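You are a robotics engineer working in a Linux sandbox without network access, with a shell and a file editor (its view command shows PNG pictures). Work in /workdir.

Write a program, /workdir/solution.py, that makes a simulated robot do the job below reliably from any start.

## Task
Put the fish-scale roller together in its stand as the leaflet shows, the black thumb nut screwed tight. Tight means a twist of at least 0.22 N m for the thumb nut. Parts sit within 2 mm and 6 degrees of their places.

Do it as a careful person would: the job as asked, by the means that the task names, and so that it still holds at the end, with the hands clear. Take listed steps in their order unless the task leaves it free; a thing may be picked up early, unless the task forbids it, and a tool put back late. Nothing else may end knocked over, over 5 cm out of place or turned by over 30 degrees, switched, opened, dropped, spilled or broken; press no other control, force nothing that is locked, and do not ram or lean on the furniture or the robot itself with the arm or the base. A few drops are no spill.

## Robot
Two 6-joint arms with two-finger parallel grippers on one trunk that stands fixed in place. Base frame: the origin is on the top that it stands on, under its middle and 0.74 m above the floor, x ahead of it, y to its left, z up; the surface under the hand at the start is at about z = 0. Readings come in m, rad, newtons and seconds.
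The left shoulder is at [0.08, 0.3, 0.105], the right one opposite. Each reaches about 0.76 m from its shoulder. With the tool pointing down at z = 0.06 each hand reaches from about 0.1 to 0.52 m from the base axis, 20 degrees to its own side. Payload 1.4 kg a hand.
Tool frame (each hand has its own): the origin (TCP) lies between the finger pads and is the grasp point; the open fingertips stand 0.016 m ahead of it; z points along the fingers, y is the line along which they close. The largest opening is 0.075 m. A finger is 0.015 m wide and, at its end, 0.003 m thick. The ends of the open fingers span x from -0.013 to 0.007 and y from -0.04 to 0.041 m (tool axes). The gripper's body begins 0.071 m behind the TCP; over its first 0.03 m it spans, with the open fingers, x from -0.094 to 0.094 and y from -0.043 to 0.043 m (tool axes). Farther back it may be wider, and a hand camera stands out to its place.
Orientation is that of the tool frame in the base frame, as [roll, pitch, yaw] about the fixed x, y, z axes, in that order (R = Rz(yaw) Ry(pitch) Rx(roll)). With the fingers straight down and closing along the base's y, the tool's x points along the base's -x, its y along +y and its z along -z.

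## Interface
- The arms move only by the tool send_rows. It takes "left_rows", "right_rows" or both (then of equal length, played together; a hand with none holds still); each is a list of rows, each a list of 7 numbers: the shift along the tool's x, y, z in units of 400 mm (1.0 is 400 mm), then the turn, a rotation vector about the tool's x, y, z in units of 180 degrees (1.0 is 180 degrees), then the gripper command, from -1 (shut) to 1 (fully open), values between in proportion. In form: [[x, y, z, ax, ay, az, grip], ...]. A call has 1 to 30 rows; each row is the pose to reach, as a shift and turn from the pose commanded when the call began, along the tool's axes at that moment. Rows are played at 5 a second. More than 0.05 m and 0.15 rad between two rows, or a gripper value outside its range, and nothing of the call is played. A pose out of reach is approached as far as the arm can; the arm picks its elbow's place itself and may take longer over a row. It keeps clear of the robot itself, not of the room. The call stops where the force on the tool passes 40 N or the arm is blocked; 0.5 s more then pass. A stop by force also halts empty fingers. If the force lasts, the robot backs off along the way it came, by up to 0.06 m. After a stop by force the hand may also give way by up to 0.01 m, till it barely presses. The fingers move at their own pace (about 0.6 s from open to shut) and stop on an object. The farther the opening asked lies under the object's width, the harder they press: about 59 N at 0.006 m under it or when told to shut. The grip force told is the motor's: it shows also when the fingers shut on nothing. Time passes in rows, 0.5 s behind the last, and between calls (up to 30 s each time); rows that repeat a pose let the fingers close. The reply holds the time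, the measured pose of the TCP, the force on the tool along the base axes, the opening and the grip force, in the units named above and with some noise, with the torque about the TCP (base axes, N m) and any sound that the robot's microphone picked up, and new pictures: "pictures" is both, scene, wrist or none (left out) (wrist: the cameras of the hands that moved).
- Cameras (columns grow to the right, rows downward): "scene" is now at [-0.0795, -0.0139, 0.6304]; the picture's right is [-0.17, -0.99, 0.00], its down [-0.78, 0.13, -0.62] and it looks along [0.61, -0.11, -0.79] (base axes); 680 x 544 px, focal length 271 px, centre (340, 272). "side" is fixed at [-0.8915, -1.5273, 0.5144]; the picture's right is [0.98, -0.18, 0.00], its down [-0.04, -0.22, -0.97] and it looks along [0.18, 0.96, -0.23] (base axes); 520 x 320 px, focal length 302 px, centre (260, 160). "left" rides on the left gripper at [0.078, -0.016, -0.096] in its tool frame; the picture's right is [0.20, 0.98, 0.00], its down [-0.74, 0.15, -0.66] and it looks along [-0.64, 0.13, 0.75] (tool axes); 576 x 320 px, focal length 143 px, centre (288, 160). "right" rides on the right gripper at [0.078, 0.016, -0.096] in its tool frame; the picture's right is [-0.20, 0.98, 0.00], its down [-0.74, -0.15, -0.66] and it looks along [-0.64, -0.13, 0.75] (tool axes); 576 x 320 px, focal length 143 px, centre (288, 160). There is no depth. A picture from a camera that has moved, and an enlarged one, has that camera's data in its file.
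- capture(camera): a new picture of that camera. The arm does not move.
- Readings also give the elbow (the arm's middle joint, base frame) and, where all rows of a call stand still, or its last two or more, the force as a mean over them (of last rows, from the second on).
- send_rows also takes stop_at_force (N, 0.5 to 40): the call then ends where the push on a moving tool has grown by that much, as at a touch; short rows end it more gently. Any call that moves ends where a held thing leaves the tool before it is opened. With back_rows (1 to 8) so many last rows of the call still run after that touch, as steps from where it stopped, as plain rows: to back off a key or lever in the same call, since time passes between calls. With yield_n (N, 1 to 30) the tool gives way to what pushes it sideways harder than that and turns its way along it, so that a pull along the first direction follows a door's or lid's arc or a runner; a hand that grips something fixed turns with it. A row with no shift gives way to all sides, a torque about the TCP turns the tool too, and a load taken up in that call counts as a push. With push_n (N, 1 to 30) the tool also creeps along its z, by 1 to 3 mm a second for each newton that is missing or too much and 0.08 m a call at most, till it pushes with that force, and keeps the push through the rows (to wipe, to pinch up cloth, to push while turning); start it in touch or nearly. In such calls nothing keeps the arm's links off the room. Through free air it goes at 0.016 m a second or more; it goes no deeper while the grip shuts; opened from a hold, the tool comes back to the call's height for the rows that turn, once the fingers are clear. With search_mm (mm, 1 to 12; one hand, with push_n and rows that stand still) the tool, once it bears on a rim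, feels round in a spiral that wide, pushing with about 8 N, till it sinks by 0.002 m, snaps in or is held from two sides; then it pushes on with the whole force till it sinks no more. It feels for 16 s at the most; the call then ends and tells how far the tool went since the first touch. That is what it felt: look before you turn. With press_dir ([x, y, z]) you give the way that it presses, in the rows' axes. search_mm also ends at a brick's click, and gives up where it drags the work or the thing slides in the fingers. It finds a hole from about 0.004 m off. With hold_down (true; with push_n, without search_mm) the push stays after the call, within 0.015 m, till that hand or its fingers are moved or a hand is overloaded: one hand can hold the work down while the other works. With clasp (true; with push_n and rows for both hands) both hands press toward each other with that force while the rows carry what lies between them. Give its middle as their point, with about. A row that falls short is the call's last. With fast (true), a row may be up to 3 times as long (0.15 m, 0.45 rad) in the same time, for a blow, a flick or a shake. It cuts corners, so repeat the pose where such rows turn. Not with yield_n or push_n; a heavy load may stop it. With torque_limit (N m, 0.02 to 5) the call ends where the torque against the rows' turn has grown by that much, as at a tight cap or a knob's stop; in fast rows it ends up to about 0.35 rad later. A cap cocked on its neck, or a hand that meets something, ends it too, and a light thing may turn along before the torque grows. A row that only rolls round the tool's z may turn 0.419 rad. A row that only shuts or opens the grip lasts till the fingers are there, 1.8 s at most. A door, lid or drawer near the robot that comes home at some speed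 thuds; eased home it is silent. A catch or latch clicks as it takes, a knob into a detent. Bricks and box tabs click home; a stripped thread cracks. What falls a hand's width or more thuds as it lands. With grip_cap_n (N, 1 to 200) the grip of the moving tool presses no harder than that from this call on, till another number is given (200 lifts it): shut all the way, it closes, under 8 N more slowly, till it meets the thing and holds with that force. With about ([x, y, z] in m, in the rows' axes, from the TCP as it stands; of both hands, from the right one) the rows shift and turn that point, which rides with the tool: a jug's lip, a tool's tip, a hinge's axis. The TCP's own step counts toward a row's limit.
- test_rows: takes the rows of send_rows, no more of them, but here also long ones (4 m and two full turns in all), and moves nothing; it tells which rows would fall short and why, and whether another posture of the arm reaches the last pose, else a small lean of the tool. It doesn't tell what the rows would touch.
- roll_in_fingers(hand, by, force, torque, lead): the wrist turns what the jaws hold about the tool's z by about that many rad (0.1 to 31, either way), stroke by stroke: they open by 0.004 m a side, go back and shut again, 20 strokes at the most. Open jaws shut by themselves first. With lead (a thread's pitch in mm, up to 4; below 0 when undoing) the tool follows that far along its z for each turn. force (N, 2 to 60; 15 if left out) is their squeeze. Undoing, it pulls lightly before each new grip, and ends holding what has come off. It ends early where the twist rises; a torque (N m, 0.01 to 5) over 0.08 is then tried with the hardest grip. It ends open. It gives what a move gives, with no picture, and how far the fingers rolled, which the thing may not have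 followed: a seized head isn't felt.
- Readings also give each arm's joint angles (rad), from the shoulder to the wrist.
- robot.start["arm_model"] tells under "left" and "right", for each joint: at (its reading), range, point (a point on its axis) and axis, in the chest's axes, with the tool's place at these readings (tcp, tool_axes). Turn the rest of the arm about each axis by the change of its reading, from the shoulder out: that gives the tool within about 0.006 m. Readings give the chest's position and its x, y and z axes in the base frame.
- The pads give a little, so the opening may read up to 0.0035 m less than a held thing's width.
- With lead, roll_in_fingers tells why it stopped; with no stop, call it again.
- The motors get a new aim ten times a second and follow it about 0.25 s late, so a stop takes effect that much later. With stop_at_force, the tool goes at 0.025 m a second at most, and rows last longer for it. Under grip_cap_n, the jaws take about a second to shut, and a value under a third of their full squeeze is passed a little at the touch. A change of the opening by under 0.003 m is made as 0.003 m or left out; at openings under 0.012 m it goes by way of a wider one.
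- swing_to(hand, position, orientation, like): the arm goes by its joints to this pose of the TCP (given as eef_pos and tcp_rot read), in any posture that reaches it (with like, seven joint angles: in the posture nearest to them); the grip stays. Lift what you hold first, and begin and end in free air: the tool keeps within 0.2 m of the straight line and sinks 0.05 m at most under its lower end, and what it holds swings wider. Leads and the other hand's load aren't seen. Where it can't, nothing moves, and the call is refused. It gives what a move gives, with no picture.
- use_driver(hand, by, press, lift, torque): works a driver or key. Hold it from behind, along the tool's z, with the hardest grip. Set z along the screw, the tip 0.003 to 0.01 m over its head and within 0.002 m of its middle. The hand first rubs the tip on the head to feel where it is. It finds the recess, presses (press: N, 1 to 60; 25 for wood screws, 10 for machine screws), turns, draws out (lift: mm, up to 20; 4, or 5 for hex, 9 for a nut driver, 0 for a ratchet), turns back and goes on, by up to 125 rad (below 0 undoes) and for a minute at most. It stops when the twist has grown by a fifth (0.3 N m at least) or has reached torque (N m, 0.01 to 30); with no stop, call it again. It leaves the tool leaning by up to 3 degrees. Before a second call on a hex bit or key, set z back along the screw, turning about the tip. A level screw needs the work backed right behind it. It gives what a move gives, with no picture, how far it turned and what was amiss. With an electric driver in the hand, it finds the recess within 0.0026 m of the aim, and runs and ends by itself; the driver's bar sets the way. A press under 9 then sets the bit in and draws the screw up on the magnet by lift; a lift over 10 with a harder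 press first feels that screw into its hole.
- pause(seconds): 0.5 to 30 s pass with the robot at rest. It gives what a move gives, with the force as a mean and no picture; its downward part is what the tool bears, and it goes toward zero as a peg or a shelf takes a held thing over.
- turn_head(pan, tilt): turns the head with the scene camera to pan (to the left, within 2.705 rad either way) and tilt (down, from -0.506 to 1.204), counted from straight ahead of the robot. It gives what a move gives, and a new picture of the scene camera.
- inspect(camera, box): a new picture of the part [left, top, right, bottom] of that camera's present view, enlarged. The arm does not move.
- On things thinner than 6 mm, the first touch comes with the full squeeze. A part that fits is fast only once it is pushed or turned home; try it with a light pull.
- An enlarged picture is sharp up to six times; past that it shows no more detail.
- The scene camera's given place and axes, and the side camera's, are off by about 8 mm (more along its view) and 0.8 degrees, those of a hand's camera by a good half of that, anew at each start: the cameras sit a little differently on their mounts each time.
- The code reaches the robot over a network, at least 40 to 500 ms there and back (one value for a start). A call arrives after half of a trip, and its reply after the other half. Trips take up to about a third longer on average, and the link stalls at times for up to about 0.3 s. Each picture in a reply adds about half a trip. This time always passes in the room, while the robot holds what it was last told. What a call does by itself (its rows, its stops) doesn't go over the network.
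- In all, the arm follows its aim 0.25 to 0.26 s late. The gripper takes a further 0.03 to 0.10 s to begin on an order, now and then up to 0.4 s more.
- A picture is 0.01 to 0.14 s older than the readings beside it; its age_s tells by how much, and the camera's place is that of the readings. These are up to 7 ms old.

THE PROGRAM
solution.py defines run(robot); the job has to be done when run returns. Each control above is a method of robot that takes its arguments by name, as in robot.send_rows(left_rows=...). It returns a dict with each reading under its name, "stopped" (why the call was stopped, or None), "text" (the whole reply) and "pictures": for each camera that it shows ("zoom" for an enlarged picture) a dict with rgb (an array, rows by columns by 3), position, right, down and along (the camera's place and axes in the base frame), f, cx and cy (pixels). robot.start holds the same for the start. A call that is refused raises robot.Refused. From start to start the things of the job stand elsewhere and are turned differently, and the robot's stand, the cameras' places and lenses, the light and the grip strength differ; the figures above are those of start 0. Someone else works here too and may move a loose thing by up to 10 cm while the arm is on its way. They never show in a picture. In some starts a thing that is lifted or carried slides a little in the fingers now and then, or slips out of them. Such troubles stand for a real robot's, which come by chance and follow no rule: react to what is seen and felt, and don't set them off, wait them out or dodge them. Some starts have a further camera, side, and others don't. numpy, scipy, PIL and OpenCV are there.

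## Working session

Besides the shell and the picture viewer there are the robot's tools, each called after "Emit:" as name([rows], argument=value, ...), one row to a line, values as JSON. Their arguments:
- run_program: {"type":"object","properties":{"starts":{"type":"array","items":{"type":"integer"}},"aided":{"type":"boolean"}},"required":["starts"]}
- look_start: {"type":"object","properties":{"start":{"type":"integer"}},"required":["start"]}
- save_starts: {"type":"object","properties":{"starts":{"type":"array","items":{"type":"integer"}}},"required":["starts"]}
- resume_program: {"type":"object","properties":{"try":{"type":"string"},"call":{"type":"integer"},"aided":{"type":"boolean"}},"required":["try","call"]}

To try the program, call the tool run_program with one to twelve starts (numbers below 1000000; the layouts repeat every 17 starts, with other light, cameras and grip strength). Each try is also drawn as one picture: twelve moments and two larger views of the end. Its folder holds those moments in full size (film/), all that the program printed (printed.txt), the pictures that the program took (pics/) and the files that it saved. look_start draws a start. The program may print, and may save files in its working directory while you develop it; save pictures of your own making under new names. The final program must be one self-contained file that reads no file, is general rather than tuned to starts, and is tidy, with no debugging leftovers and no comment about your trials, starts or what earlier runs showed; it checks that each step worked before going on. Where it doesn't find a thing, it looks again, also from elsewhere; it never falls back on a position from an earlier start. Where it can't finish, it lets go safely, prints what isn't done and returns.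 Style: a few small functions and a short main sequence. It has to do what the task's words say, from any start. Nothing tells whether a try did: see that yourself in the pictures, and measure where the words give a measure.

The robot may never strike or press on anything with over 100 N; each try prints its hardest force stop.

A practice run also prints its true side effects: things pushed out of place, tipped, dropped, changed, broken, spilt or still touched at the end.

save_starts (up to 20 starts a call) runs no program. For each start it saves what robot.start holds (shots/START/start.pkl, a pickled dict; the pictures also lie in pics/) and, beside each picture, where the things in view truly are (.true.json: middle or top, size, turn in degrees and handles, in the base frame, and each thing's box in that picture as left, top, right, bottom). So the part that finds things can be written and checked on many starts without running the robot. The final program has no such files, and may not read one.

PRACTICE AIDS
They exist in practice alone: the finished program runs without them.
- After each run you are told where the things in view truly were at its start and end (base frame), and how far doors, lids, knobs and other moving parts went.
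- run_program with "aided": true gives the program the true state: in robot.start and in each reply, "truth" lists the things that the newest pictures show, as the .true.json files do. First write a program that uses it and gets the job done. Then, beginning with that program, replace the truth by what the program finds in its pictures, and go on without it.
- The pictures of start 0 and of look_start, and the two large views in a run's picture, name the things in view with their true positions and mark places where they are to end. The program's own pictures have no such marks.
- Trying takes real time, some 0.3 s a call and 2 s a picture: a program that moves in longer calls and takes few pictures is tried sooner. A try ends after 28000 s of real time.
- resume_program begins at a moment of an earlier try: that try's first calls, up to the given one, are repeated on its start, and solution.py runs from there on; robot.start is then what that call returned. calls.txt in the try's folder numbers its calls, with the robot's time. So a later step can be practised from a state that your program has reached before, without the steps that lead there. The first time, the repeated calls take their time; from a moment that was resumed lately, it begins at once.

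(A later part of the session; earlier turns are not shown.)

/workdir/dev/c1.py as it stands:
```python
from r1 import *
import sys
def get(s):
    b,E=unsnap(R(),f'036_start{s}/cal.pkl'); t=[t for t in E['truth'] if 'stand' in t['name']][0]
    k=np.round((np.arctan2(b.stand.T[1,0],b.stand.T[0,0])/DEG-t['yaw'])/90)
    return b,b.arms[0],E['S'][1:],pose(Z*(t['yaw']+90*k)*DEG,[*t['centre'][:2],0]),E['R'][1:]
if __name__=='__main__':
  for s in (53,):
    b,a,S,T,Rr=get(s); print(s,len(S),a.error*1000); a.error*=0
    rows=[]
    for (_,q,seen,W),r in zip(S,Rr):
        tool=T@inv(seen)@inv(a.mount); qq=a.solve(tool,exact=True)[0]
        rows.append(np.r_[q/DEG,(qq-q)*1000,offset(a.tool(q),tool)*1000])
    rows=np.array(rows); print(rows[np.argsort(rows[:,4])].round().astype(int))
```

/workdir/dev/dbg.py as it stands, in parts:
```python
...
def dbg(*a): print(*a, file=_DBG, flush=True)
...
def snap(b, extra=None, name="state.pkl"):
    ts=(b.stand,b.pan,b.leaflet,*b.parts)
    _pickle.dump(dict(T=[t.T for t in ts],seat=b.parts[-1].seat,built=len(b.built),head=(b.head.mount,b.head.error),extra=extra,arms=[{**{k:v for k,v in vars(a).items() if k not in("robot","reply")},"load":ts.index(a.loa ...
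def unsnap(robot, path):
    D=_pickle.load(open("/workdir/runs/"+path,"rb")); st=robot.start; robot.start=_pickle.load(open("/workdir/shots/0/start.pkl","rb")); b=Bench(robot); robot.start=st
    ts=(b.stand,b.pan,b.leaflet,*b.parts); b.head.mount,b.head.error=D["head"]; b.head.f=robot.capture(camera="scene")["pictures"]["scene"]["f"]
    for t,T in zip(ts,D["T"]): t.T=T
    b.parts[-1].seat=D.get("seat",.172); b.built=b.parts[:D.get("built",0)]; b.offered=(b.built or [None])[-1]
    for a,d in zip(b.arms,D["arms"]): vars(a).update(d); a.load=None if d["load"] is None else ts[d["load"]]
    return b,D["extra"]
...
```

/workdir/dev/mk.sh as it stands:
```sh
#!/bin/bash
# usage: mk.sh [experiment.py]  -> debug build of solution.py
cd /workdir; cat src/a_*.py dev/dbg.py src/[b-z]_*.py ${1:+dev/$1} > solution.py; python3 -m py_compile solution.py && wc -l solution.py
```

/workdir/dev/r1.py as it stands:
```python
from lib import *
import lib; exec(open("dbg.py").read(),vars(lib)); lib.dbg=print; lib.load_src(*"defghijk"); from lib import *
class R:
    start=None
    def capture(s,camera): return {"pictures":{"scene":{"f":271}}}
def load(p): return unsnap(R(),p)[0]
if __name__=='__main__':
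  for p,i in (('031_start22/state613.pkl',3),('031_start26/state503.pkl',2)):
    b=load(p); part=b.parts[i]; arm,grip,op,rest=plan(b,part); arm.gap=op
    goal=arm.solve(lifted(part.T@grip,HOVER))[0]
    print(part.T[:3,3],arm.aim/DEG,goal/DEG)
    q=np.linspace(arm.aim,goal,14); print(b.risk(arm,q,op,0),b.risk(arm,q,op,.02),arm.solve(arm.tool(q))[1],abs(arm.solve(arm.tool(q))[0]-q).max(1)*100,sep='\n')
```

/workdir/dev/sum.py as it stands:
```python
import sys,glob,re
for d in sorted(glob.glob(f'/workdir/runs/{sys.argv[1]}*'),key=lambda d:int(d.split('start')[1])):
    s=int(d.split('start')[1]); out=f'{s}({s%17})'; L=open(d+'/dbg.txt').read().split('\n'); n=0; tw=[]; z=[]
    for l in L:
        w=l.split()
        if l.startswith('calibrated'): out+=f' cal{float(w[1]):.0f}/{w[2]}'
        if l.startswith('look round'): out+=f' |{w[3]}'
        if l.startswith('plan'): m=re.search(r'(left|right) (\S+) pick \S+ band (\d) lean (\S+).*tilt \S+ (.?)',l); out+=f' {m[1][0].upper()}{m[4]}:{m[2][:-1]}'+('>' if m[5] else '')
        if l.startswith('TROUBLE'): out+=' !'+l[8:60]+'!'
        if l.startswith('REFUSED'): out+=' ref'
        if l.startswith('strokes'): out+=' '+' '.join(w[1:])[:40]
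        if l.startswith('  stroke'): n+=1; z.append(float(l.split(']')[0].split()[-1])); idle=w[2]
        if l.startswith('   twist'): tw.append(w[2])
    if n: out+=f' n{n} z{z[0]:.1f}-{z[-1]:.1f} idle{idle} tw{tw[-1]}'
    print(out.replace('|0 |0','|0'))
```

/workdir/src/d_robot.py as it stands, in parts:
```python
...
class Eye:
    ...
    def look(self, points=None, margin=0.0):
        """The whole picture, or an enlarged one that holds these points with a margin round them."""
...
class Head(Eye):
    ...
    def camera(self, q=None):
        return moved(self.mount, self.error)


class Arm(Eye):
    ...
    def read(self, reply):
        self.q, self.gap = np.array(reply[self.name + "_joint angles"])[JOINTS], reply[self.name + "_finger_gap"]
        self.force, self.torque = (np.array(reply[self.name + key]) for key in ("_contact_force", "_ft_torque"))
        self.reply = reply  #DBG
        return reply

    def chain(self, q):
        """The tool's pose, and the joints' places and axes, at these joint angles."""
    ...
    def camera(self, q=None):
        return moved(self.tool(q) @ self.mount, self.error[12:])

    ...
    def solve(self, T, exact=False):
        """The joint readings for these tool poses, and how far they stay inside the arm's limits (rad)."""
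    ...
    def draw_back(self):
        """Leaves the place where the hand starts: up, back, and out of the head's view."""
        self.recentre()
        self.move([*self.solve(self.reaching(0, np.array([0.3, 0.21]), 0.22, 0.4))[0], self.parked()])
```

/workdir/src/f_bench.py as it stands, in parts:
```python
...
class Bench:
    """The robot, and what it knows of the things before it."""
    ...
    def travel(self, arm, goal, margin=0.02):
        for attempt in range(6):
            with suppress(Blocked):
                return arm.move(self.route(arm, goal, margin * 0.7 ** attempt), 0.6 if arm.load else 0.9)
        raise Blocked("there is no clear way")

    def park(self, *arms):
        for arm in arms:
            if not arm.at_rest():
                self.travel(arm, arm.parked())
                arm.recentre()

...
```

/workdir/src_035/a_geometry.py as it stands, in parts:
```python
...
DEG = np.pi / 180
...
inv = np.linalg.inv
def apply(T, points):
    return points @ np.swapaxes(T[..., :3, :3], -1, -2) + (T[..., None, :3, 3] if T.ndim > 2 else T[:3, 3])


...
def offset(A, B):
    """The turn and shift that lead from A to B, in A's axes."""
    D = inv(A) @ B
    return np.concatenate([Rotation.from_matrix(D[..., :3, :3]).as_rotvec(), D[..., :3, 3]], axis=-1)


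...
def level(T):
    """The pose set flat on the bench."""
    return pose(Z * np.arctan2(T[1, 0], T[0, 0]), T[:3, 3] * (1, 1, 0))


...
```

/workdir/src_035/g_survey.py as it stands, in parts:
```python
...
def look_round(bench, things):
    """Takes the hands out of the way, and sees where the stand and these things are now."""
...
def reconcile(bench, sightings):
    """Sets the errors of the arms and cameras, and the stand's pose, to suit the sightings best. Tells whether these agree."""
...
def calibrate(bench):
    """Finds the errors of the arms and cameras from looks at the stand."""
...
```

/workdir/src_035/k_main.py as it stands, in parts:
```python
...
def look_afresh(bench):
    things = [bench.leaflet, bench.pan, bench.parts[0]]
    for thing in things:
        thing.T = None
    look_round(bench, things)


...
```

Emit:
run_program(starts=[104,109,116,107,108,103,112,113,114,115,117,121])

```text
start 104: the program ran to its end; ended at 1519 s after 1109 calls; force stops 0; side effects: none; picture: runs/037_start104/film.png
truly, at the start (base frame, m): roller stand middle [0.223, 0.208, 0.023], turned 0.0 degrees; roller handle middle [0.542, -0.137, 0.017], turned 1.0 degrees; stitch disc middle [0.348, -0.202, 0.022], turned -89.0 degrees; narrow spacer middle [0.282, -0.098, 0.023], turned -89.0 degrees; scale drum middle [0.148, -0.214, 0.02], turned -71.0 degrees; wide spacer middle [0.133, -0.146, 0.008], turned 171.0 degrees; stitch disc middle [0.347, -0.097, 0.022], turned -89.0 degrees; thumb nut middle [0.114, -0.074, 0.01], turned 81.0 degrees; roller pan middle [0.327, -0.157, 0.016], turned -89.0 degrees; leaflet middle [0.621, 0.152, 0.133], turned -87.0 degrees; sprinkles jar middle [0.243, -0.638, 0.035], turned -94.0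 degrees; garnish pan middle [0.452, -0.166, -0.247], turned -89.0 degrees
truly, at the end (base frame, m): roller stand middle [0.223, 0.208, 0.023], turned 0.0 degrees; roller handle middle [0.223, 0.208, 0.094], turned 180.0 degrees; stitch disc middle [0.222, 0.208, 0.101], turned -87.0 degrees; scale drum middle [0.222, 0.208, 0.128], turned 82.0 degrees; wide spacer middle [0.222, 0.208, 0.149], turned -85.0 degrees; stitch disc middle [0.222, 0.208, 0.161], turned -103.0 degrees; thumb nut middle [0.223, 0.208, 0.175], turned -180.0 degrees; sprinkles jar middle [0.243, -0.638, 0.035], turned -94.0 degrees; roller pan middle [0.327, -0.157, 0.016], turned -89.0 degrees

start 109: the program ran to its end; ended at 1729 s after 1195 calls; force stops 0; side effects: none; picture: runs/037_start109/film.png
truly, at the start (base frame, m): roller stand middle [0.223, 0.312, 0.023], turned -105.0 degrees; roller handle middle [0.553, -0.165, 0.016], turned -87.0 degrees; stitch disc middle [0.349, -0.136, 0.022], turned -90.0 degrees; narrow spacer middle [0.284, -0.031, 0.023], turned -90.0 degrees; scale drum middle [0.267, -0.14, 0.021], turned -111.0 degrees; wide spacer middle [0.129, -0.084, 0.008], turned -107.0 degrees; stitch disc middle [0.349, -0.031, 0.022], turned -90.0 degrees; thumb nut middle [0.272, -0.221, 0.014], turned 138.0 degrees; leaflet middle [0.607, 0.191, 0.133], turned -88.0 degrees; roller pan middle [0.329, -0.091, 0.016], turned -90.0 degrees; sprinkles jar middle [0.24, -0.571, 0.035], turned -95.0 degrees
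truly, at the end (base frame, m): roller stand middle [0.223, 0.312, 0.023], turned -105.0 degrees; roller handle middle [0.224, 0.311, 0.094], turned -106.0 degrees; stitch disc middle [0.223, 0.311, 0.101], turned -98.0 degrees; narrow spacer middle [0.223, 0.311, 0.11], turned -30.0 degrees; scale drum middle [0.223, 0.311, 0.128], turned -71.0 degrees; wide spacer middle [0.224, 0.311, 0.149], turned 53.0 degrees; stitch disc middle [0.224, 0.311, 0.161], turned -45.0 degrees; thumb nut middle [0.224, 0.311, 0.175], turned 116.0 degrees; sprinkles jar middle [0.24, -0.571, 0.035], turned -95.0 degrees

start 116: the program ran to its end; ended at 1308 s after 940 calls; force stops 0; side effects: none; picture: runs/037_start116/film.png
truly, at the start (base frame, m): roller stand middle [0.235, 0.142, 0.023], turned 106.0 degrees; roller handle middle [0.469, -0.042, 0.086], turned -21.0 degrees; stitch disc middle [0.353, -0.116, 0.022], turned -86.0 degrees; narrow spacer middle [0.281, -0.016, 0.023], turned -86.0 degrees; scale drum middle [0.153, -0.115, 0.02], turned 118.0 degrees; wide spacer middle [0.254, -0.183, 0.019], turned -36.0 degrees; stitch disc middle [0.346, -0.011, 0.022], turned -86.0 degrees; thumb nut middle [0.288, -0.121, 0.018], turned -86.0 degrees; leaflet middle [0.624, 0.244, 0.133], turned -90.0 degrees; roller pan middle [0.33, -0.073, 0.016], turned -86.0 degrees; sprinkles jar middle [0.317, -0.589, 0.035], turned -92.0 degrees
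truly, at the end (base frame, m): roller stand middle [0.235, 0.142, 0.023], turned 106.0 degrees; roller handle middle [0.236, 0.142, 0.094], turned -74.0 degrees; stitch disc middle [0.236, 0.141, 0.101], turned -106.0 degrees; scale drum middle [0.236, 0.141, 0.128], turned -111.0 degrees; wide spacer middle [0.236, 0.141, 0.149], turned -59.0 degrees; stitch disc middle [0.235, 0.142, 0.161], turned -131.0 degrees; thumb nut middle [0.236, 0.142, 0.175], turned -85.0 degrees; sprinkles jar middle [0.317, -0.589, 0.035], turned -92.0 degrees

start 107: the program ran to its end; ended at 1620 s after 1003 calls; force stops 0; side effects: none; picture: runs/037_start107/film.png
truly, at the start (base frame, m): roller stand middle [0.219, 0.135, 0.023], turned -97.0 degrees; roller handle middle [0.421, -0.1, 0.09], turned -124.0 degrees; stitch disc middle [0.346, -0.235, 0.022], turned -96.0 degrees; narrow spacer middle [0.292, -0.124, 0.023], turned -96.0 degrees; scale drum middle [0.141, -0.068, 0.013], turned -143.0 degrees; wide spacer middle [0.128, -0.166, 0.008], turned -53.0 degrees; stitch disc middle [0.357, -0.13, 0.022], turned -96.0 degrees; thumb nut middle [0.187, -0.187, 0.019], turned 56.0 degrees; roller pan middle [0.331, -0.188, 0.016], turned -96.0 degrees; leaflet middle [0.654, 0.135, 0.133], turned -102.0 degrees; sprinkles jar middle [0.19, -0.656, 0.035], turned -101.0 degrees
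truly, at the end (base frame, m): roller stand middle [0.219, 0.135, 0.023], turned -97.0 degrees; roller handle middle [0.218, 0.135, 0.094], turned -98.0 degrees; stitch disc middle [0.218, 0.135, 0.161], turned -44.0 degrees; narrow spacer middle [0.219, 0.135, 0.11], turned -159.0 degrees; scale drum middle [0.218, 0.135, 0.128], turned -24.0 degrees; wide spacer middle [0.218, 0.135, 0.149], turned -136.0 degrees; stitch disc middle [0.218, 0.135, 0.101], turned 4.0 degrees; thumb nut middle [0.218, 0.135, 0.175], turned 122.0 degrees; sprinkles jar middle [0.19, -0.656, 0.035], turned -101.0 degrees; roller pan middle [0.332, -0.186, 0.016], turned -97.0 degrees

start 108: the program ran to its end; ended at 1455 s after 1047 calls; force stops 0; side effects: none; picture: runs/037_start108/film.png
truly, at the start (base frame, m): roller stand middle [0.263, 0.157, 0.023], turned 11.0 degrees; roller handle middle [0.392, -0.167, 0.09], turned 62.0 degrees; stitch disc middle [0.332, -0.166, 0.022], turned -83.0 degrees; narrow spacer middle [0.254, -0.071, 0.023], turned -83.0 degrees; scale drum middle [0.139, -0.184, 0.022], turned 73.0 degrees; wide spacer middle [0.127, -0.093, 0.015], turned -122.0 degrees; stitch disc middle [0.318, -0.062, 0.022], turned -83.0 degrees; thumb nut middle [0.22, -0.22, 0.018], turned 64.0 degrees; roller pan middle [0.306, -0.124, 0.016], turned -83.0 degrees; leaflet middle [0.601, 0.12, 0.133], turned -84.0 degrees; sprinkles jar middle [0.295, -0.635, 0.035], turned -91.0 degrees
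truly, at the end (base frame, m): roller stand middle [0.351, 0.107, 0.023], turned -1.0 degrees; roller handle middle [0.351, 0.106, 0.094], turned -1.0 degrees; stitch disc middle [0.351, 0.106, 0.161], turned -54.0 degrees; scale drum middle [0.351, 0.107, 0.128], turned 177.0 degrees; wide spacer middle [0.351, 0.107, 0.149], turned 136.0 degrees; stitch disc middle [0.351, 0.107, 0.101], turned -74.0 degrees; thumb nut middle [0.351, 0.106, 0.175], turned 118.0 degrees; sprinkles jar middle [0.295, -0.635, 0.035], turned -91.0 degrees; roller pan middle [0.306, -0.124, 0.016], turned -82.0 degrees

start 103: the program ran to its end; ended at 1678 s after 989 calls; force stops 0; side effects: none; picture: runs/037_start103/film.png
truly, at the start (base frame, m): roller stand middle [0.148, 0.059, 0.023], turned -76.0 degrees; roller handle middle [0.504, -0.048, 0.086], turned 19.0 degrees; stitch disc middle [0.439, -0.174, 0.022], turned -59.0 degrees; narrow spacer middle [0.33, -0.117, 0.023], turned -59.0 degrees; scale drum middle [0.184, -0.141, 0.013], turned 140.0 degrees; wide spacer middle [0.307, -0.328, 0.016], turned 132.0 degrees; stitch disc middle [0.386, -0.084, 0.022], turned -59.0 degrees; thumb nut middle [0.244, -0.327, 0.01], turned 10.0 degrees; leaflet middle [0.475, 0.32, 0.133], turned -59.0 degrees; roller pan middle [0.399, -0.146, 0.016], turned -59.0 degrees; sprinkles jar middle [0.568, -0.604, 0.035], turned -64.0 degrees; pond cake middle [0.348, 0.185, -0.221], turned -59.0 degrees; garnish pan middle [0.512, -0.09, -0.247], turned -59.0 degrees
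truly, at the end (base frame, m): roller stand middle [0.148, 0.059, 0.023], turned -76.0 degrees; roller handle middle [0.147, 0.059, 0.094], turned 13.0 degrees; stitch disc middle [0.147, 0.059, 0.101], turned -67.0 degrees; scale drum middle [0.147, 0.059, 0.128], turned -134.0 degrees; wide spacer middle [0.147, 0.059, 0.149], turned -41.0 degrees; stitch disc middle [0.147, 0.059, 0.161], turned -101.0 degrees; thumb nut middle [0.147, 0.059, 0.175], turned 128.0 degrees; leaflet middle [0.475, 0.32, 0.133], turned -59.0 degrees

start 112: the program ran to its end; ended at 1465 s after 975 calls; force stops 0; side effects: none; picture: runs/037_start112/film.png
truly, at the start (base frame, m): roller stand middle [0.193, 0.142, 0.023], turned -158.0 degrees; roller handle middle [0.46, -0.087, 0.086], turned -84.0 degrees; stitch disc middle [0.321, -0.157, 0.022], turned -102.0 degrees; narrow spacer middle [0.278, -0.041, 0.023], turned -102.0 degrees; scale drum middle [0.232, -0.152, 0.021], turned 119.0 degrees; wide spacer middle [0.118, -0.036, 0.008], turned 1.0 degrees; stitch disc middle [0.342, -0.054, 0.022], turned -102.0 degrees; thumb nut middle [0.094, -0.118, 0.01], turned 55.0 degrees; roller pan middle [0.31, -0.109, 0.016], turned -102.0 degrees; leaflet middle [0.656, 0.178, 0.133], turned -101.0 degrees; sprinkles jar middle [0.125, -0.561, 0.035], turned -107.0 degrees; garnish pan middle [0.43, -0.144, -0.247], turned -102.0 degrees
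truly, at the end (base frame, m): roller stand middle [0.193, 0.142, 0.023], turned -158.0 degrees; roller handle middle [0.193, 0.141, 0.094], turned -69.0 degrees; stitch disc middle [0.193, 0.142, 0.161], turned -129.0 degrees; scale drum middle [0.193, 0.142, 0.128], turned 82.0 degrees; wide spacer middle [0.193, 0.142, 0.149], turned -83.0 degrees; stitch disc middle [0.193, 0.142, 0.101], turned -5.0 degrees; thumb nut middle [0.193, 0.141, 0.175], turned 94.0 degrees; sprinkles jar middle [0.125, -0.561, 0.035], turned -107.0 degrees; roller pan middle [0.31, -0.108, 0.016], turned -102.0 degrees

start 113: the program ran to its end; ended at 1642 s after 1133 calls; force stops 0; side effects: none; picture: runs/037_start113/film.png
truly, at the start (base frame, m): roller stand middle [0.282, 0.282, 0.023], turned -125.0 degrees; roller handle middle [0.269, -0.155, 0.09], turned -101.0 degrees; stitch disc middle [0.333, -0.154, 0.022], turned -99.0 degrees; narrow spacer middle [0.285, -0.04, 0.023], turned -99.0 degrees; scale drum middle [0.143, -0.033, 0.013], turned 68.0 degrees; wide spacer middle [0.141, -0.202, 0.017], turned 143.0 degrees; stitch disc middle [0.349, -0.05, 0.022], turned -99.0 degrees; thumb nut middle [0.182, -0.116, 0.018], turned -3.0 degrees; roller pan middle [0.32, -0.106, 0.016], turned -99.0 degrees; leaflet middle [0.664, 0.11, 0.133], turned -98.0 degrees; sprinkles jar middle [0.155, -0.566, 0.035], turned -104.0 degrees
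truly, at the end (base frame, m): roller stand middle [0.282, 0.282, 0.023], turned -125.0 degrees; roller handle middle [0.281, 0.282, 0.094], turned -126.0 degrees; stitch disc middle [0.282, 0.281, 0.161], turned -39.0 degrees; narrow spacer middle [0.282, 0.282, 0.11], turned -7.0 degrees; scale drum middle [0.282, 0.282, 0.128], turned -121.0 degrees; wide spacer middle [0.282, 0.281, 0.149], turned -35.0 degrees; stitch disc middle [0.282, 0.282, 0.101], turned 24.0 degrees; thumb nut middle [0.282, 0.282, 0.175], turned -12.0 degrees; sprinkles jar middle [0.155, -0.566, 0.035], turned -104.0 degrees

start 114: the program ran to its end; ended at 1304 s after 938 calls; force stops 0; side effects: none; picture: runs/037_start114/film.png
truly, at the start (base frame, m): roller stand middle [0.236, 0.151, 0.023], turned 143.0 degrees; roller handle middle [0.474, -0.135, 0.09], turned -168.0 degrees; stitch disc middle [0.387, -0.118, 0.022], turned -77.0 degrees; narrow spacer middle [0.3, -0.03, 0.023], turned -77.0 degrees; scale drum middle [0.194, -0.16, 0.021], turned 172.0 degrees; wide spacer middle [0.299, -0.171, 0.016], turned 10.0 degrees; stitch disc middle [0.364, -0.016, 0.022], turned -77.0 degrees; thumb nut middle [0.116, -0.077, 0.01], turned -142.0 degrees; leaflet middle [0.561, 0.307, 0.133], turned -78.0 degrees; roller pan middle [0.358, -0.079, 0.016], turned -77.0 degrees; sprinkles jar middle [0.375, -0.567, 0.035], turned -82.0 degrees
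truly, at the end (base frame, m): roller stand middle [0.236, 0.151, 0.023], turned 143.0 degrees; roller handle middle [0.236, 0.151, 0.094], turned -128.0 degrees; stitch disc middle [0.236, 0.151, 0.101], turned -105.0 degrees; scale drum middle [0.236, 0.151, 0.128], turned -56.0 degrees; wide spacer middle [0.236, 0.151, 0.149], turned 33.0 degrees; stitch disc middle [0.236, 0.15, 0.161], turned -78.0 degrees; thumb nut middle [0.236, 0.151, 0.175], turned -126.0 degrees; sprinkles jar middle [0.375, -0.567, 0.035], turned -82.0 degrees; leaflet middle [0.561, 0.307, 0.133], turned -78.0 degrees

start 115: the program ran to its end; ended at 1361 s after 1032 calls; force stops 0; side effects: none; picture: runs/037_start115/film.png
truly, at the start (base frame, m): roller stand middle [0.237, 0.145, 0.023], turned 48.0 degrees; roller handle middle [0.46, -0.227, 0.09], turned 78.0 degrees; stitch disc middle [0.357, -0.218, 0.022], turned -89.0 degrees; narrow spacer middle [0.29, -0.114, 0.023], turned -89.0 degrees; scale drum middle [0.195, -0.067, 0.027], turned 140.0 degrees; wide spacer middle [0.15, -0.283, 0.008], turned 7.0 degrees; stitch disc middle [0.355, -0.113, 0.022], turned -89.0 degrees; thumb nut middle [0.123, -0.146, 0.01], turned -103.0 degrees; roller pan middle [0.336, -0.173, 0.016], turned -89.0 degrees; leaflet middle [0.609, 0.181, 0.133], turned -95.0 degrees; garnish pan middle [0.461, -0.182, -0.247], turned -89.0 degrees; pond cake middle [0.457, 0.138, -0.221], turned -89.0 degrees; sprinkles jar middle [0.253, -0.655, 0.035], turned -94.0 degrees; fin pan middle [0.453, 0.458, -0.226], turned -89.0 degrees
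truly, at the end (base frame, m): roller stand middle [0.237, 0.145, 0.023], turned 48.0 degrees; roller handle middle [0.237, 0.144, 0.094], turned 47.0 degrees; stitch disc middle [0.237, 0.144, 0.101], turned -107.0 degrees; scale drum middle [0.237, 0.144, 0.128], turned -107.0 degrees; wide spacer middle [0.237, 0.144, 0.149], turned -84.0 degrees; stitch disc middle [0.237, 0.144, 0.161], turned -89.0 degrees; thumb nut middle [0.237, 0.144, 0.175], turned -47.0 degrees; sprinkles jar middle [0.253, -0.655, 0.035], turned -94.0 degrees; roller pan middle [0.336, -0.174, 0.016], turned -89.0 degrees

start 117: the program ran to its end; ended at 1843 s after 1069 calls; force stops 0; side effects: none; picture: runs/037_start117/film.png
truly, at the start (base frame, m): roller stand middle [0.26, 0.172, 0.023], turned -64.0 degrees; roller handle middle [0.449, -0.144, 0.09], turned -18.0 degrees; stitch disc middle [0.352, -0.248, 0.022], turned -94.0 degrees; narrow spacer middle [0.294, -0.139, 0.023], turned -94.0 degrees; scale drum middle [0.181, -0.225, 0.026], turned -22.0 degrees; wide spacer middle [0.193, -0.325, 0.008], turned 55.0 degrees; stitch disc middle [0.358, -0.143, 0.022], turned -94.0 degrees; thumb nut middle [0.1, -0.123, 0.01], turned -147.0 degrees; roller pan middle [0.334, -0.201, 0.016], turned -94.0 degrees; leaflet middle [0.653, 0.084, 0.133], turned -92.0 degrees; sprinkles jar middle [0.213, -0.675, 0.035], turned -99.0 degrees
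truly, at the end (base frame, m): roller stand middle [0.26, 0.172, 0.023], turned -63.0 degrees; roller handle middle [0.26, 0.172, 0.094], turned 26.0 degrees; stitch disc middle [0.26, 0.171, 0.101], turned -121.0 degrees; scale drum middle [0.26, 0.171, 0.128], turned 74.0 degrees; wide spacer middle [0.26, 0.171, 0.149], turned -154.0 degrees; stitch disc middle [0.26, 0.171, 0.161], turned -75.0 degrees; thumb nut middle [0.26, 0.172, 0.175], turned -95.0 degrees; sprinkles jar middle [0.213, -0.675, 0.035], turned -99.0 degrees; roller pan middle [0.334, -0.201, 0.016], turned -94.0 degrees

start 121: the program ran to its end; ended at 1598 s after 1134 calls; force stops 0; side effects: none; picture: runs/037_start121/film.png
truly, at the start (base frame, m): roller stand middle [0.223, 0.208, 0.023], turned 0.0 degrees; roller handle middle [0.542, -0.137, 0.017], turned 1.0 degrees; stitch disc middle [0.348, -0.202, 0.022], turned -89.0 degrees; narrow spacer middle [0.282, -0.098, 0.023], turned -89.0 degrees; scale drum middle [0.148, -0.214, 0.02], turned -71.0 degrees; wide spacer middle [0.133, -0.146, 0.008], turned 171.0 degrees; stitch disc middle [0.347, -0.097, 0.022], turned -89.0 degrees; thumb nut middle [0.114, -0.074, 0.01], turned 81.0 degrees; roller pan middle [0.327, -0.157, 0.016], turned -89.0 degrees; leaflet middle [0.621, 0.152, 0.133], turned -87.0 degrees; sprinkles jar middle [0.243, -0.638, 0.035], turned -94.0 degrees
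truly, at the end (base frame, m): roller stand middle [0.223, 0.208, 0.023], turned 0.0 degrees; roller handle middle [0.223, 0.208, 0.094], turned -90.0 degrees; stitch disc middle [0.223, 0.208, 0.101], turned -111.0 degrees; scale drum middle [0.223, 0.208, 0.128], turned 78.0 degrees; wide spacer middle [0.223, 0.208, 0.149], turned -79.0 degrees; stitch disc middle [0.223, 0.207, 0.161], turned -45.0 degrees; thumb nut middle [0.223, 0.208, 0.175], turned 171.0 degrees; sprinkles jar middle [0.243, -0.638, 0.035], turned -94.0 degrees; roller pan middle [0.327, -0.157, 0.016], turned -89.0 degrees
```

```bash
cd /workdir/dev; python3 sum.py 037; for d in ../runs/037*; do echo $d $(grep -c "^sight" $d/dbg.txt) $(grep "misfit" $d/dbg.txt | awk '{if($3>m)m=$3; l=$3" "$4} END{print m, l}') $(grep -c wriggle $d/dbg.txt) $(grep -o " t[0-9]*$" $d/dbg.txt | tail -1) $(cat $d/printed.txt | head -3); done; df -h /workdir | tail -1; du -sh ../runs
```

```text
103(1) |0 cal0/17 |0 L60:0.6 |1 R45:0.9 |2 R35:1.0 |3 R25:0.3 |4 R25:1.3 |5 L20:0.4 |6 R20:0.4 |7 left 17 30 n19 z172.1-164.2 idle0.05 tw0.38
104(2) |0 cal0/17 |0 R120:2.7> |0 R70:1.1 |1 R45:0.9 |2 L25:1.5 |3 L50:0.9 |4 L30:1.0 |5 L30:0.4 |6 L25:0.9 |7 left 29 23 n25 z171.0-164.5 idle0.06 tw0.4
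107(5) |0 cal0/17 |0 L60:0.5 |1 L45:1.0 |2 R30:1.1 |3 L20:0.3 |4 R30:1.1 ref !the arm cannot go that way! |4 R30:1.5 ref !the arm cannot go that way! |4 R30:1.6 |5 R30:1.2 |6 L25:1.0 |7 left 11 31 n18 z172.1-165.3 idle0.05 tw0.35
108(6) |0 !the stand has moved! |0 cal0/17 |0 R60:0.6 |1 L40:0.9 |2 L35:0.8 |3 L60:0.9 |4 R35:0.4 |5 L25:0.3 |6 L25:0.8 |7 left 20 31 n18 z172.4-165.6 idle0.06 tw0.35
109(7) |0 cal0/17 |0 R120:2.8> |0 R70:0.6 R60:2.4 |1 L40:1.7 |2 L20:1.1 |3 L25:0.5 |4 L30:0.8 |5 L25:0.6 |6 R0:2.0> |6 L20:0.6 |7 left 20 24 n24 z172.1-164.7 idle0.06 tw0.38
112(10) |0 cal0/17 |0 R60:0.6 |1 L45:1.2 |2 R30:1.0 |3 R30:0.5 |4 R30:0.5 |5 L25:0.6 |6 L20:0.5 |7 left 20 29 n20 z172.3-164.7 idle0.04 tw0.35
113(11) |0 !the stand has moved! |0 !the stand has moved! |0 !the stand has moved! |0 cal0/17 |0 R60:0.6 |1 L45:1.0 |2 L35:0.9 |3 L20:0.4 |4 R-60:4.3> |4 L20:0.9 |5 L25:0.4 |6 L20:0.5 |7 left 17 31 n18 z172.4-165.5 idle0.04 tw0.4
114(12) |0 cal0/17 |0 R60:0.5 |1 R45:0.8 |2 R35:1.0 |3 L40:0.4 |4 L25:0.6 |5 L15:0.6 |6 L20:0.4 |7 left 14 31 n18 z171.8-165.0 idle0.04 tw0.36
115(13) |0 cal0/17 |0 R60:0.5 |1 R45:0.9 |2 R35:1.0 |3 L40:0.3 |4 R-35:13.6> |4 L25:1.0 |5 L20:0.6 |6 L20:0.6 |7 left 20 30 n19 z172.2-164.8 idle0.04 tw0.38
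116(14) |0 cal0/17 |0 R60:0.6 |1 R45:0.9 |2 R35:1.0 |3 L30:0.6 |4 R35:1.1 |5 L25:0.3 |6 L20:0.4 |7 left 26 29 n20 z172.5-164.6 idle0.04 tw0.36
117(15) |0 cal0/17 |0 L60:0.6 |1 R45:1.1 |2 L35:1.3 |3 R40:0.5 |4 R35:2.3 |5 L25:0.4 |6 L20:0.4 |7 left 20 29 n20 z171.8-164.4 idle0.02 tw0.4
121(2) |0 !there is no clear way! |0 cal0/17 |0 R120:2.4> |0 R70:0.5 |1 R45:1.4 |2 L35:1.4 |3 L50:1.0 |4 L30:0.9 |5 L30:0.5 |6 L25:1.0 |7 left 26 21 n28 z171.5-164.6 idle0.07 tw0.38
../runs/037_start103 19 2.4 2.3 86 0 t3175
../runs/037_start104 19 27.6 3.1 104 6 t3279
../runs/037_start107 17 2.8 2.8 89 0 t3043
../runs/037_start108 24 2.1 2.1 60 6 t2944
../runs/037_start109 18 3.1 2.6 65 18 t3346
../runs/037_start112 18 3.1 3.1 79 0 t3044
../runs/037_start113 45 3.4 3.4 56 3 t3143
../runs/037_start114 17 2.3 2.0 82 0 t2615
../runs/037_start115 18 2.4 2.4 52 6 t2923
../runs/037_start116 17 2.4 2.4 71 0 t2728
../runs/037_start117 19 3.3 3.3 108 0 t3639
../runs/037_start121 34 27.5 3.9 123 0 t3162
/dev/vda        252G  9.8G   72G  13% /
8.3G	../runs
```

```bash
cd /workdir; grep -B4 TROUBLE runs/037_start113/dbg.txt | cut -c1-150; echo; grep -B12 TROUBLE runs/037_start121/dbg.txt | cut -c1-250; echo;  grep -B4 TROUBLE runs/037_start107/dbg.txt | cut -c1-300
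```

```text
   misfit 8 2.1 19
sight left 1.0 [ 0.16  0.01 -0.21 -0.77  1.15  1.09]
   misfit 9 2.1 26
  measure stand scene 1.00 1.00 [-0.   0.1  0.  -0.2  0.1  0.3] #3 t255
TROUBLE the stand has moved
--
   misfit 8 2.5 34
sight left 0.99 [-0.01  0.18  0.04  0.2  -0.76 -0.21]
   misfit 9 2.6 36
  measure stand scene 1.00 1.00 [-0.   0.  -0.  -0.2  0.1  0.2] #6 t535
TROUBLE the stand has moved
--
   misfit 8 2.1 31
sight left 1.0 [ 0.1   0.01  0.06 -0.    0.35 -0.21]
   misfit 9 2.1 32
  measure stand scene 1.00 1.00 [-0.1  0.  -0.  -0.1  0.   0.2] #9 t695
TROUBLE the stand has moved

sight left 1.0 [-0.53  0.16  1.29 14.98 16.57  0.14]
   misfit 7 27.5 1255
   misfit 6 9.9 492
sight left 0.99 [ 0.34 -0.05  0.09 -0.44  8.5   0.83]
   misfit 7 10.5 567
   misfit 6 9.9 491
sight left 0.99 [ 0.09 -0.08  0.35  0.63  0.88  0.39]
   misfit 7 17.6 775
   misfit 6 19.3 831
sight left 1.0 [-1.    0.27  0.79  1.3   1.06  0.13]
   misfit 7 15.4 643
   misfit 6 10.0 492
TROUBLE there is no clear way

  measure wide spacer right 0.74 0.99 [ 0.7 -1.6 -0.  -1.  -5.4 -6.9] #94 t905
   ease [-5. -1.  2. -4.  0. -3.] [-0.7 -1.  -1.9] [-0.8  1.7 -0.3]
  measure wide spacer right 0.99 0.99 [ 3.   0.9  0.  -0.6  1.   1.6] #95 t909
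REFUSED right hand would fall short: row 6, 8, 10, 12 (row 6: the arm would meet the robot's body; short by 0.007 m and 0.017 rad; another posture of the arm reaches the last pose) [ 87. -37. 154.  47. 119.  71.]
TROUBLE the arm cannot go that way
--
  measure wide spacer right 0.89 0.99 [ 0.1  0.2 -0.  -0.   1.3  0.2] #102 t945
   ease [-5. -4. -1. -1.  1. -3.] [-0.7 -0.6 -1.7] [ 1.2 -0.6 -0.9]
  measure wide spacer right 0.91 0.99 [-0.2 -0.1 -0.  -0.1 -0.4 -0.5] #103 t949
REFUSED right hand would fall short: row 4, 6, 8, 10, 12, 14, 16, 18 (row 4: the arm would meet the robot's body; short by 0.004 m and 0.0 rad; no clear posture reaches the last pose from here; it does with t [ 89. -32. 150.  53. 120.  84.]
TROUBLE the arm cannot go that way
```

```bash
cd /workdir; head -8 runs/037_start113/dbg.txt | cut -c1-150; for s in 121 104; do grep  "^sight\|misfit\|^calibrated\|TROUBLE" runs/037_start$s/dbg.txt | tr '\n' ' ' | sed 's/sight/\n/g' | grep -v right | head -15; done; for d in runs/03[57]*; do grep -m1 "measure stand scene" $d/dbg.txt | cut -c33-70; done | paste - - -
```

```text
search stand scene [277.03 268.11   0.  ] 1.0
  measure stand scene 0.72 1.00 [-0.3 -0.2  0.6  2.9  0.4 -2.1] #1 t6
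search leaflet scene [674.26  98.85   0.  ] 0.91
search pan scene [ 321.67 -125.19    0.  ] 0.76
  measure pan scene 0.80 1.00 [ 0.7 -0.8  0.5 -1.2 -7.8 15.4] #2 t79
search handle scene [ 318. -198.   20.] 0.81
search handle scene [294. -57.  20.] -0.02
search handle scene [ 144. -228.   20.] -0.02

 scene 1.0 [ 0.24 -0.03  0.04  0.32  0.36 -0.56]    misfit 1 0.8 2 
 left 0.48 [ 10.6    0.55   2.48   4.34  22.67 -17.31]    misfit 1 0.8 2 
 left 0.99 [ 6.87  6.38 -4.18 -6.62 37.99 13.13]    misfit 2 2.2 13 
 left 1.0 [ 0.32 -0.16  0.66  6.45 16.75  5.64]    misfit 3 2.2 25 
 left 0.84 [-0.5  -1.93  1.16  2.01 -0.91  0.3 ]    misfit 3 2.2 25 
 left 1.0 [ -1.37   1.22  -2.02  -8.08 -15.94  -2.31]    misfit 4 5.4 137 
 left 0.98 [ 2.05 -0.17  1.75 -1.31 20.45  1.54]    misfit 5 8.2 317 
 left 1.0 [-0.56 -0.65  1.6  -3.35 10.76 -2.7 ]    misfit 6 18.5 1024    misfit 5 8.8 319 
 left 1.0 [-1.28  0.09  0.24 -3.37 -0.82 -2.62]    misfit 6 9.5 323    misfit 5 9.4 327 
 left 1.0 [ 1.2  -1.35  0.05 -1.64  8.79  3.78]    misfit 6 8.7 483 
 left 1.0 [-0.03 -0.1   1.34  5.66 10.14  0.47]    misfit 7 19.2 826    misfit 6 9.9 491 
 left 1.0 [-0.53  0.16  1.29 14.98 16.57  0.14]    misfit 7 27.5 1255    misfit 6 9.9 492 
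 left 0.99 [ 0.34 -0.05  0.09 -0.44  8.5   0.83]    misfit 7 10.5 567    misfit 6 9.9 491 
 left 0.99 [ 0.09 -0.08  0.35  0.63  0.88  0.39]    misfit 7 17.6 775    misfit 6 19.3 831 

 scene 1.0 [-0.38  0.25 -0.06 -0.86 -0.69  1.25]    misfit 1 1.1 3 
 left 0.99 [  3.89   5.74  -4.05  -7.54   6.86 -14.14]    misfit 2 2.1 15 
 left 0.99 [ 0.87 -0.3   0.11  6.91  6.27  3.07]    misfit 3 2.7 19 
 left 1.0 [-0.53 -0.39 -0.5   3.51 -1.3   3.97]    misfit 4 2.8 28 
 left 0.79 [-0.1  -2.71  0.48  1.08  0.3   1.11]    misfit 4 2.8 28 
 left 1.0 [ -1.68   1.45  -2.86 -12.44 -21.64  -1.78]    misfit 5 27.6 1204    misfit 4 2.8 28 
 left 1.0 [ 0.3   0.06  0.16  0.92  1.68 -0.75]    misfit 5 2.7 33 
 left 1.0 [-0.16 -0.92  0.09 -2.52  0.05  3.17]    misfit 6 3.0 43 
 left 1.0 [ 0.01 -0.11  0.06  1.87  0.25  0.19]    misfit 7 3.0 47 
 left 1.0 [-0.12 -0.26 -0.32  0.01 -0.92  1.38]    misfit 8 3.1 52 
 left 1.0 [-0.2   0.56  0.3  -1.54 -0.38 -0.15]    misfit 9 3.1 61 
[-0.1  0.4 -0.2  5.6 -3.4 -8.6] #1 t11	[ 0.4 -0.1  0.   0.4 -0.3 -0.2] #1 t7	[ 0.2  0.2  0.  -1.1 -0.6  2.2] #1 t11
[-0.1 -0.1  0.1 -5.4 -0.2 10.2] #1 t8	[-0.2 -0.8  0.1 -9.   5.4 14.8] #1 t7	[-0.2  0.1  0.   3.5  0.  -4. ] #1 t11
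[-0.3  0.2 -0.2 -3.8 -2.2  5.8] #1 t11	[-0.   0.4  0.2  0.2 -0.  -0.3] #1 t10	[-0.6  0.3 -0.1 -2.4 -1.5  5.2] #1 t10
[-0.1  0.2 -0.  -0.8  0.5  2.1] #1 t11	[ 0.5  0.1 -0.1 -1.1  0.9  2.3] #1 t9	[-0.3 -0.2  0.1 -2.9  2.   6.7] #1 t10
[-0.5  0.1  0.  -1.2 -0.2  2.7] #1 t10	[-0.7  0.4 -0.1  0.7  0.3 -1. ] #1 t7	[-0.3  0.1  0.   0.5 -0.8 -1. ] #1 t9
[ 0.1 -0.4  0.1 -4.8 -1.3  7.8] #1 t7	[ 0.2 -0.5 -0.1  4.4 -2.5 -6.6] #1 t9	[ 0.3 -0.2  0.1  3.8  0.6 -6.8] #1 t10
[-0.3 -0.2  0.6  2.9  0.4 -2.1] #1 t6	[ 0.5 -0.2  0.   2.8 -1.4 -5.2] #1 t9	[-0.  -0.5  0.   5.7 -2.2 -9.4] #1 t9
[-0.1 -0.1  0.1 -1.5 -0.3  2.8] #1 t9	[-0.   0.3  0.  -2.8  0.   4.3] #1 t10	[ 0.5  0.5 -0.   3.9  3.1 -7.7] #1 t7
```

```bash
cd /workdir/dev; cat > e41.py <<'EOF'

_S=[]; _sighting=sighting
def sighting(bench, eye):
    s=_sighting(bench,eye)
    if s: _S.append((eye.name,*s[1:])); dbg("   q",None if eye.q is None else (eye.q/DEG).round(), None if eye.q is None else ((eye.aim-eye.q)*1000).round())
    return s
def run(robot):
    bench = Bench(robot)
    for arm in bench.arms:
        arm.draw_back()
    look_afresh(bench)
    try: calibrate(bench)
    except Trouble as t: dbg("TROUBLE",t)
    snap(bench,dict(S=_S,R=[0],truth=robot.start.get("truth")),"cal.pkl")
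EOF
./mk.sh e41.py
```

```text
1524 solution.py
```

Emit:
run_program(starts=[121,104], aided=true)

```text
start 121: the program ran to its end; ended at 71 s after 41 calls; force stops 0; side effects: none; picture: runs/038_start121/film.png
truly, at the start (base frame, m): roller stand middle [0.223, 0.208, 0.023], turned 0.0 degrees; roller handle middle [0.542, -0.137, 0.017], turned 1.0 degrees; stitch disc middle [0.348, -0.202, 0.022], turned -89.0 degrees; narrow spacer middle [0.282, -0.098, 0.023], turned -89.0 degrees; scale drum middle [0.148, -0.214, 0.02], turned -71.0 degrees; wide spacer middle [0.133, -0.146, 0.008], turned 171.0 degrees; stitch disc middle [0.347, -0.097, 0.022], turned -89.0 degrees; thumb nut middle [0.114, -0.074, 0.01], turned 81.0 degrees; roller pan middle [0.327, -0.157, 0.016], turned -89.0 degrees; leaflet middle [0.621, 0.152, 0.133], turned -87.0 degrees; sprinkles jar middle [0.243, -0.638, 0.035], turned -94.0 degrees
truly, at the end (base frame, m): roller stand middle [0.189, 0.294, 0.023], turned 3.0 degrees; roller handle middle [0.542, -0.137, 0.017], turned 1.0 degrees; stitch disc middle [0.348, -0.202, 0.022], turned -89.0 degrees; narrow spacer middle [0.282, -0.098, 0.023], turned -89.0 degrees; scale drum middle [0.148, -0.214, 0.02], turned -71.0 degrees; wide spacer middle [0.133, -0.146, 0.008], turned 171.0 degrees; stitch disc middle [0.347, -0.097, 0.022], turned -89.0 degrees; thumb nut middle [0.114, -0.074, 0.01], turned 81.0 degrees; sprinkles jar middle [0.243, -0.638, 0.035], turned -94.0 degrees; roller pan middle [0.327, -0.157, 0.016], turned -89.0 degrees

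start 104: the program ran to its end; ended at 160 s after 95 calls; force stops 0; side effects: none; picture: runs/038_start104/film.png
truly, at the start (base frame, m): roller stand middle [0.223, 0.208, 0.023], turned 0.0 degrees; roller handle middle [0.542, -0.137, 0.017], turned 1.0 degrees; stitch disc middle [0.348, -0.202, 0.022], turned -89.0 degrees; narrow spacer middle [0.282, -0.098, 0.023], turned -89.0 degrees; scale drum middle [0.148, -0.214, 0.02], turned -71.0 degrees; wide spacer middle [0.133, -0.146, 0.008], turned 171.0 degrees; stitch disc middle [0.347, -0.097, 0.022], turned -89.0 degrees; thumb nut middle [0.114, -0.074, 0.01], turned 81.0 degrees; roller pan middle [0.327, -0.157, 0.016], turned -89.0 degrees; leaflet middle [0.621, 0.152, 0.133], turned -87.0 degrees; sprinkles jar middle [0.243, -0.638, 0.035], turned -94.0 degrees; garnish pan middle [0.452, -0.166, -0.247], turned -89.0 degrees
truly, at the end (base frame, m): roller stand middle [0.223, 0.208, 0.023], turned 0.0 degrees; roller handle middle [0.542, -0.137, 0.017], turned 1.0 degrees; stitch disc middle [0.348, -0.202, 0.022], turned -89.0 degrees; narrow spacer middle [0.282, -0.098, 0.023], turned -89.0 degrees; scale drum middle [0.148, -0.214, 0.02], turned -71.0 degrees; wide spacer middle [0.133, -0.146, 0.008], turned 171.0 degrees; stitch disc middle [0.347, -0.097, 0.022], turned -89.0 degrees; thumb nut middle [0.114, -0.074, 0.01], turned 81.0 degrees; sprinkles jar middle [0.243, -0.638, 0.035], turned -94.0 degrees; roller pan middle [0.327, -0.157, 0.016], turned -89.0 degrees
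```

```bash
cd /workdir/dev; cat > c6.py <<'EOF'
from c1 import *
b,a,S,T,Rr=get(53); E=unsnap(R(),f'036_start53/cal.pkl')[1]['S']
reconcile(b,[(b.head,*E[0][1:])]+[(a,*x[1:]) for x in S]); err=a.error.copy(); T=b.stand.T
for s in (121,104):
    b,X_=unsnap(R(),f'038_start{s}/cal.pkl'); a=b.arms[0]; a.error=err.copy(); a.error[12:]=0
    for n,q,seen,W in X_['S']:
        if n=='left':
            t,j,ax=a.chain(q); rates=np.concatenate([np.cross(ax,t[:3,3]-j),ax],-1); sh=err[9:12]@inv(rates)[:3]
            tool=T@inv(seen)@inv(a.mount); e=a.error.copy(); a.error[:6]=0; a.error[9:12]=0; true=a.solve(tool,True)[0]; a.error=e
            print((q/DEG).round(),(offset(T,a.camera(q)@seen)*U).round(1),(sh*1000).round(),((true-q-e[:6])*1000).round())
EOF
python3 c6.py
```

```text
   misfit 38 5.1 393
[ 41. -10. 105.  78. 107.  58.] [ -0.9  -0.   -0.8 -12.9 -13.5   4.5] [ 81. -83.  48.  58.  12.  83.] [  9. -72.  63.  27.   7.  23.]
[ 70.  -8. 115.  75. 111. -16.] [-0.3  0.5  0.  -6.7  7.2  6.7] [122. -35.  13.  69.  -5. 131.] [103.   7.  13.  23.   5. 109.]
[ 19. -34. 131.  61.  62. -45.] [-0.4 -0.2 -0.3  1.1 -6.7 -6. ] [  54. -132.   39.   67.   21.   56.] [  16. -117.    5.  106.    8.   22.]
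[ 38. -10. 106.  78. 107.  58.] [-0.1 -0.3  0.2  4.6 -0.2 -5.8] [ 75. -87.  52.  58.   9.  78.] [ 87. -88.  29.  90.  10.  88.]
[ 67.  -8. 115.  75. 111. -16.] [-0.6  0.2 -0.1  1.3 -1.6 -7.1] [119. -42.  19.  69.  -4. 128.] [122. -32. -10.  99.   2. 132.]
[ 30. -45. 133.  58.  94.  37.] [ -2.1   1.   -2.9  -6.4 -26.2  -5.7] [ 114. -110.    7.  110.   64.   95.] [  32. -130.  -17.  154.   73.   44.]
[ 21. -29. 128.  65.  99. -11.] [ 0.  -0.3  0.   3.8 -1.7 -7.1] [  57. -117.   39.   87.   16.   56.] [  51. -121.   11.  124.   11.   50.]
[-28. -30. 130.  74.  45.  -5.] [ 0.4 -0.6  0.2  5.2 -3.5 -4.1] [-111.  -76.   15.  171.  -12. -156.] [-120.  -25.  -17.  179.  -15. -174.]
[ 31. -10. 108.  75.  93. -43.] [-0.2 -0.4  0.   1.5 -2.3 -6.8] [  61. -101.   65.   39.    7.   61.] [ 55. -95.  34.  71.   5.  54.]
[ 46. -12. 117.  76.  84.  11.] [-0.6  0.2  0.1 -0.4 -3.1 -7.3] [ 96. -92.  55.  27.  -1.  96.] [ 99. -93.  29.  58.   9.  97.]
[ 59. -33. 123.  72. 122.  11.] [-0.5 -0.5 -0.5  6.4 -3.7 -5. ] [176. -33. -13. 151.  52. 199.] [128. -10. -39. 143.  38. 155.]
```

```bash
cd /workdir/dev; cat > e42.py <<'EOF'

def run(robot):
    bench = Bench(robot)
    for arm in bench.arms:
        arm.draw_back()
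    look_round(bench, [])
    arm=bench.arms[0]; stand=bench.stand; arm.error=np.array([-4,-20,32,-159,-7,64,1,-7,0,-31,3,4,0,0,0,0,0,0])/1000; stand.T=level(stand.T)
    for q in ([30,-45,133,58,94,37],[46,-12,117,76,84,11]):
        t0=robot.pause(seconds=20)["t"]; bench.travel(arm,np.radians(q),0.05); V=[]; dbg("travel",arm.reply["t"]-t0)
        for k in range(12):
            V.append((arm.look(apply(stand.T,stand.points),0.04),arm.reply["t"]-t0,arm.q)); arm.read(robot.pause(seconds=0.5 if k<8 else 4))
        for view,t,q in V:
            arm.look=lambda *a:view; s=sighting(bench,arm); dbg("  t",round(t,1),q*1000); del arm.look
        bench.park(arm)
EOF
./mk.sh e42.py
```

```text
1524 solution.py
```

Emit:
run_program(starts=[104], aided=true)

```text
start 104: the program ran to its end; ended at 127 s after 68 calls; force stops 0; side effects: none; picture: runs/039_start104/film.png
truly, at the start (base frame, m): roller stand middle [0.223, 0.208, 0.023], turned 0.0 degrees; roller handle middle [0.542, -0.137, 0.017], turned 1.0 degrees; stitch disc middle [0.348, -0.202, 0.022], turned -89.0 degrees; narrow spacer middle [0.282, -0.098, 0.023], turned -89.0 degrees; scale drum middle [0.148, -0.214, 0.02], turned -71.0 degrees; wide spacer middle [0.133, -0.146, 0.008], turned 171.0 degrees; stitch disc middle [0.347, -0.097, 0.022], turned -89.0 degrees; thumb nut middle [0.114, -0.074, 0.01], turned 81.0 degrees; roller pan middle [0.327, -0.157, 0.016], turned -89.0 degrees; leaflet middle [0.621, 0.152, 0.133], turned -87.0 degrees; sprinkles jar middle [0.243, -0.638, 0.035], turned -94.0 degrees; garnish pan middle [0.452, -0.166, -0.247], turned -89.0 degrees
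truly, at the end (base frame, m): roller stand middle [0.223, 0.208, 0.023], turned 0.0 degrees; roller handle middle [0.542, -0.137, 0.017], turned 1.0 degrees; stitch disc middle [0.348, -0.202, 0.022], turned -89.0 degrees; narrow spacer middle [0.282, -0.098, 0.023], turned -89.0 degrees; scale drum middle [0.148, -0.214, 0.02], turned -71.0 degrees; wide spacer middle [0.133, -0.146, 0.008], turned 171.0 degrees; stitch disc middle [0.347, -0.097, 0.022], turned -89.0 degrees; thumb nut middle [0.114, -0.074, 0.01], turned 81.0 degrees; sprinkles jar middle [0.243, -0.638, 0.035], turned -94.0 degrees; roller pan middle [0.327, -0.157, 0.016], turned -89.0 degrees
```

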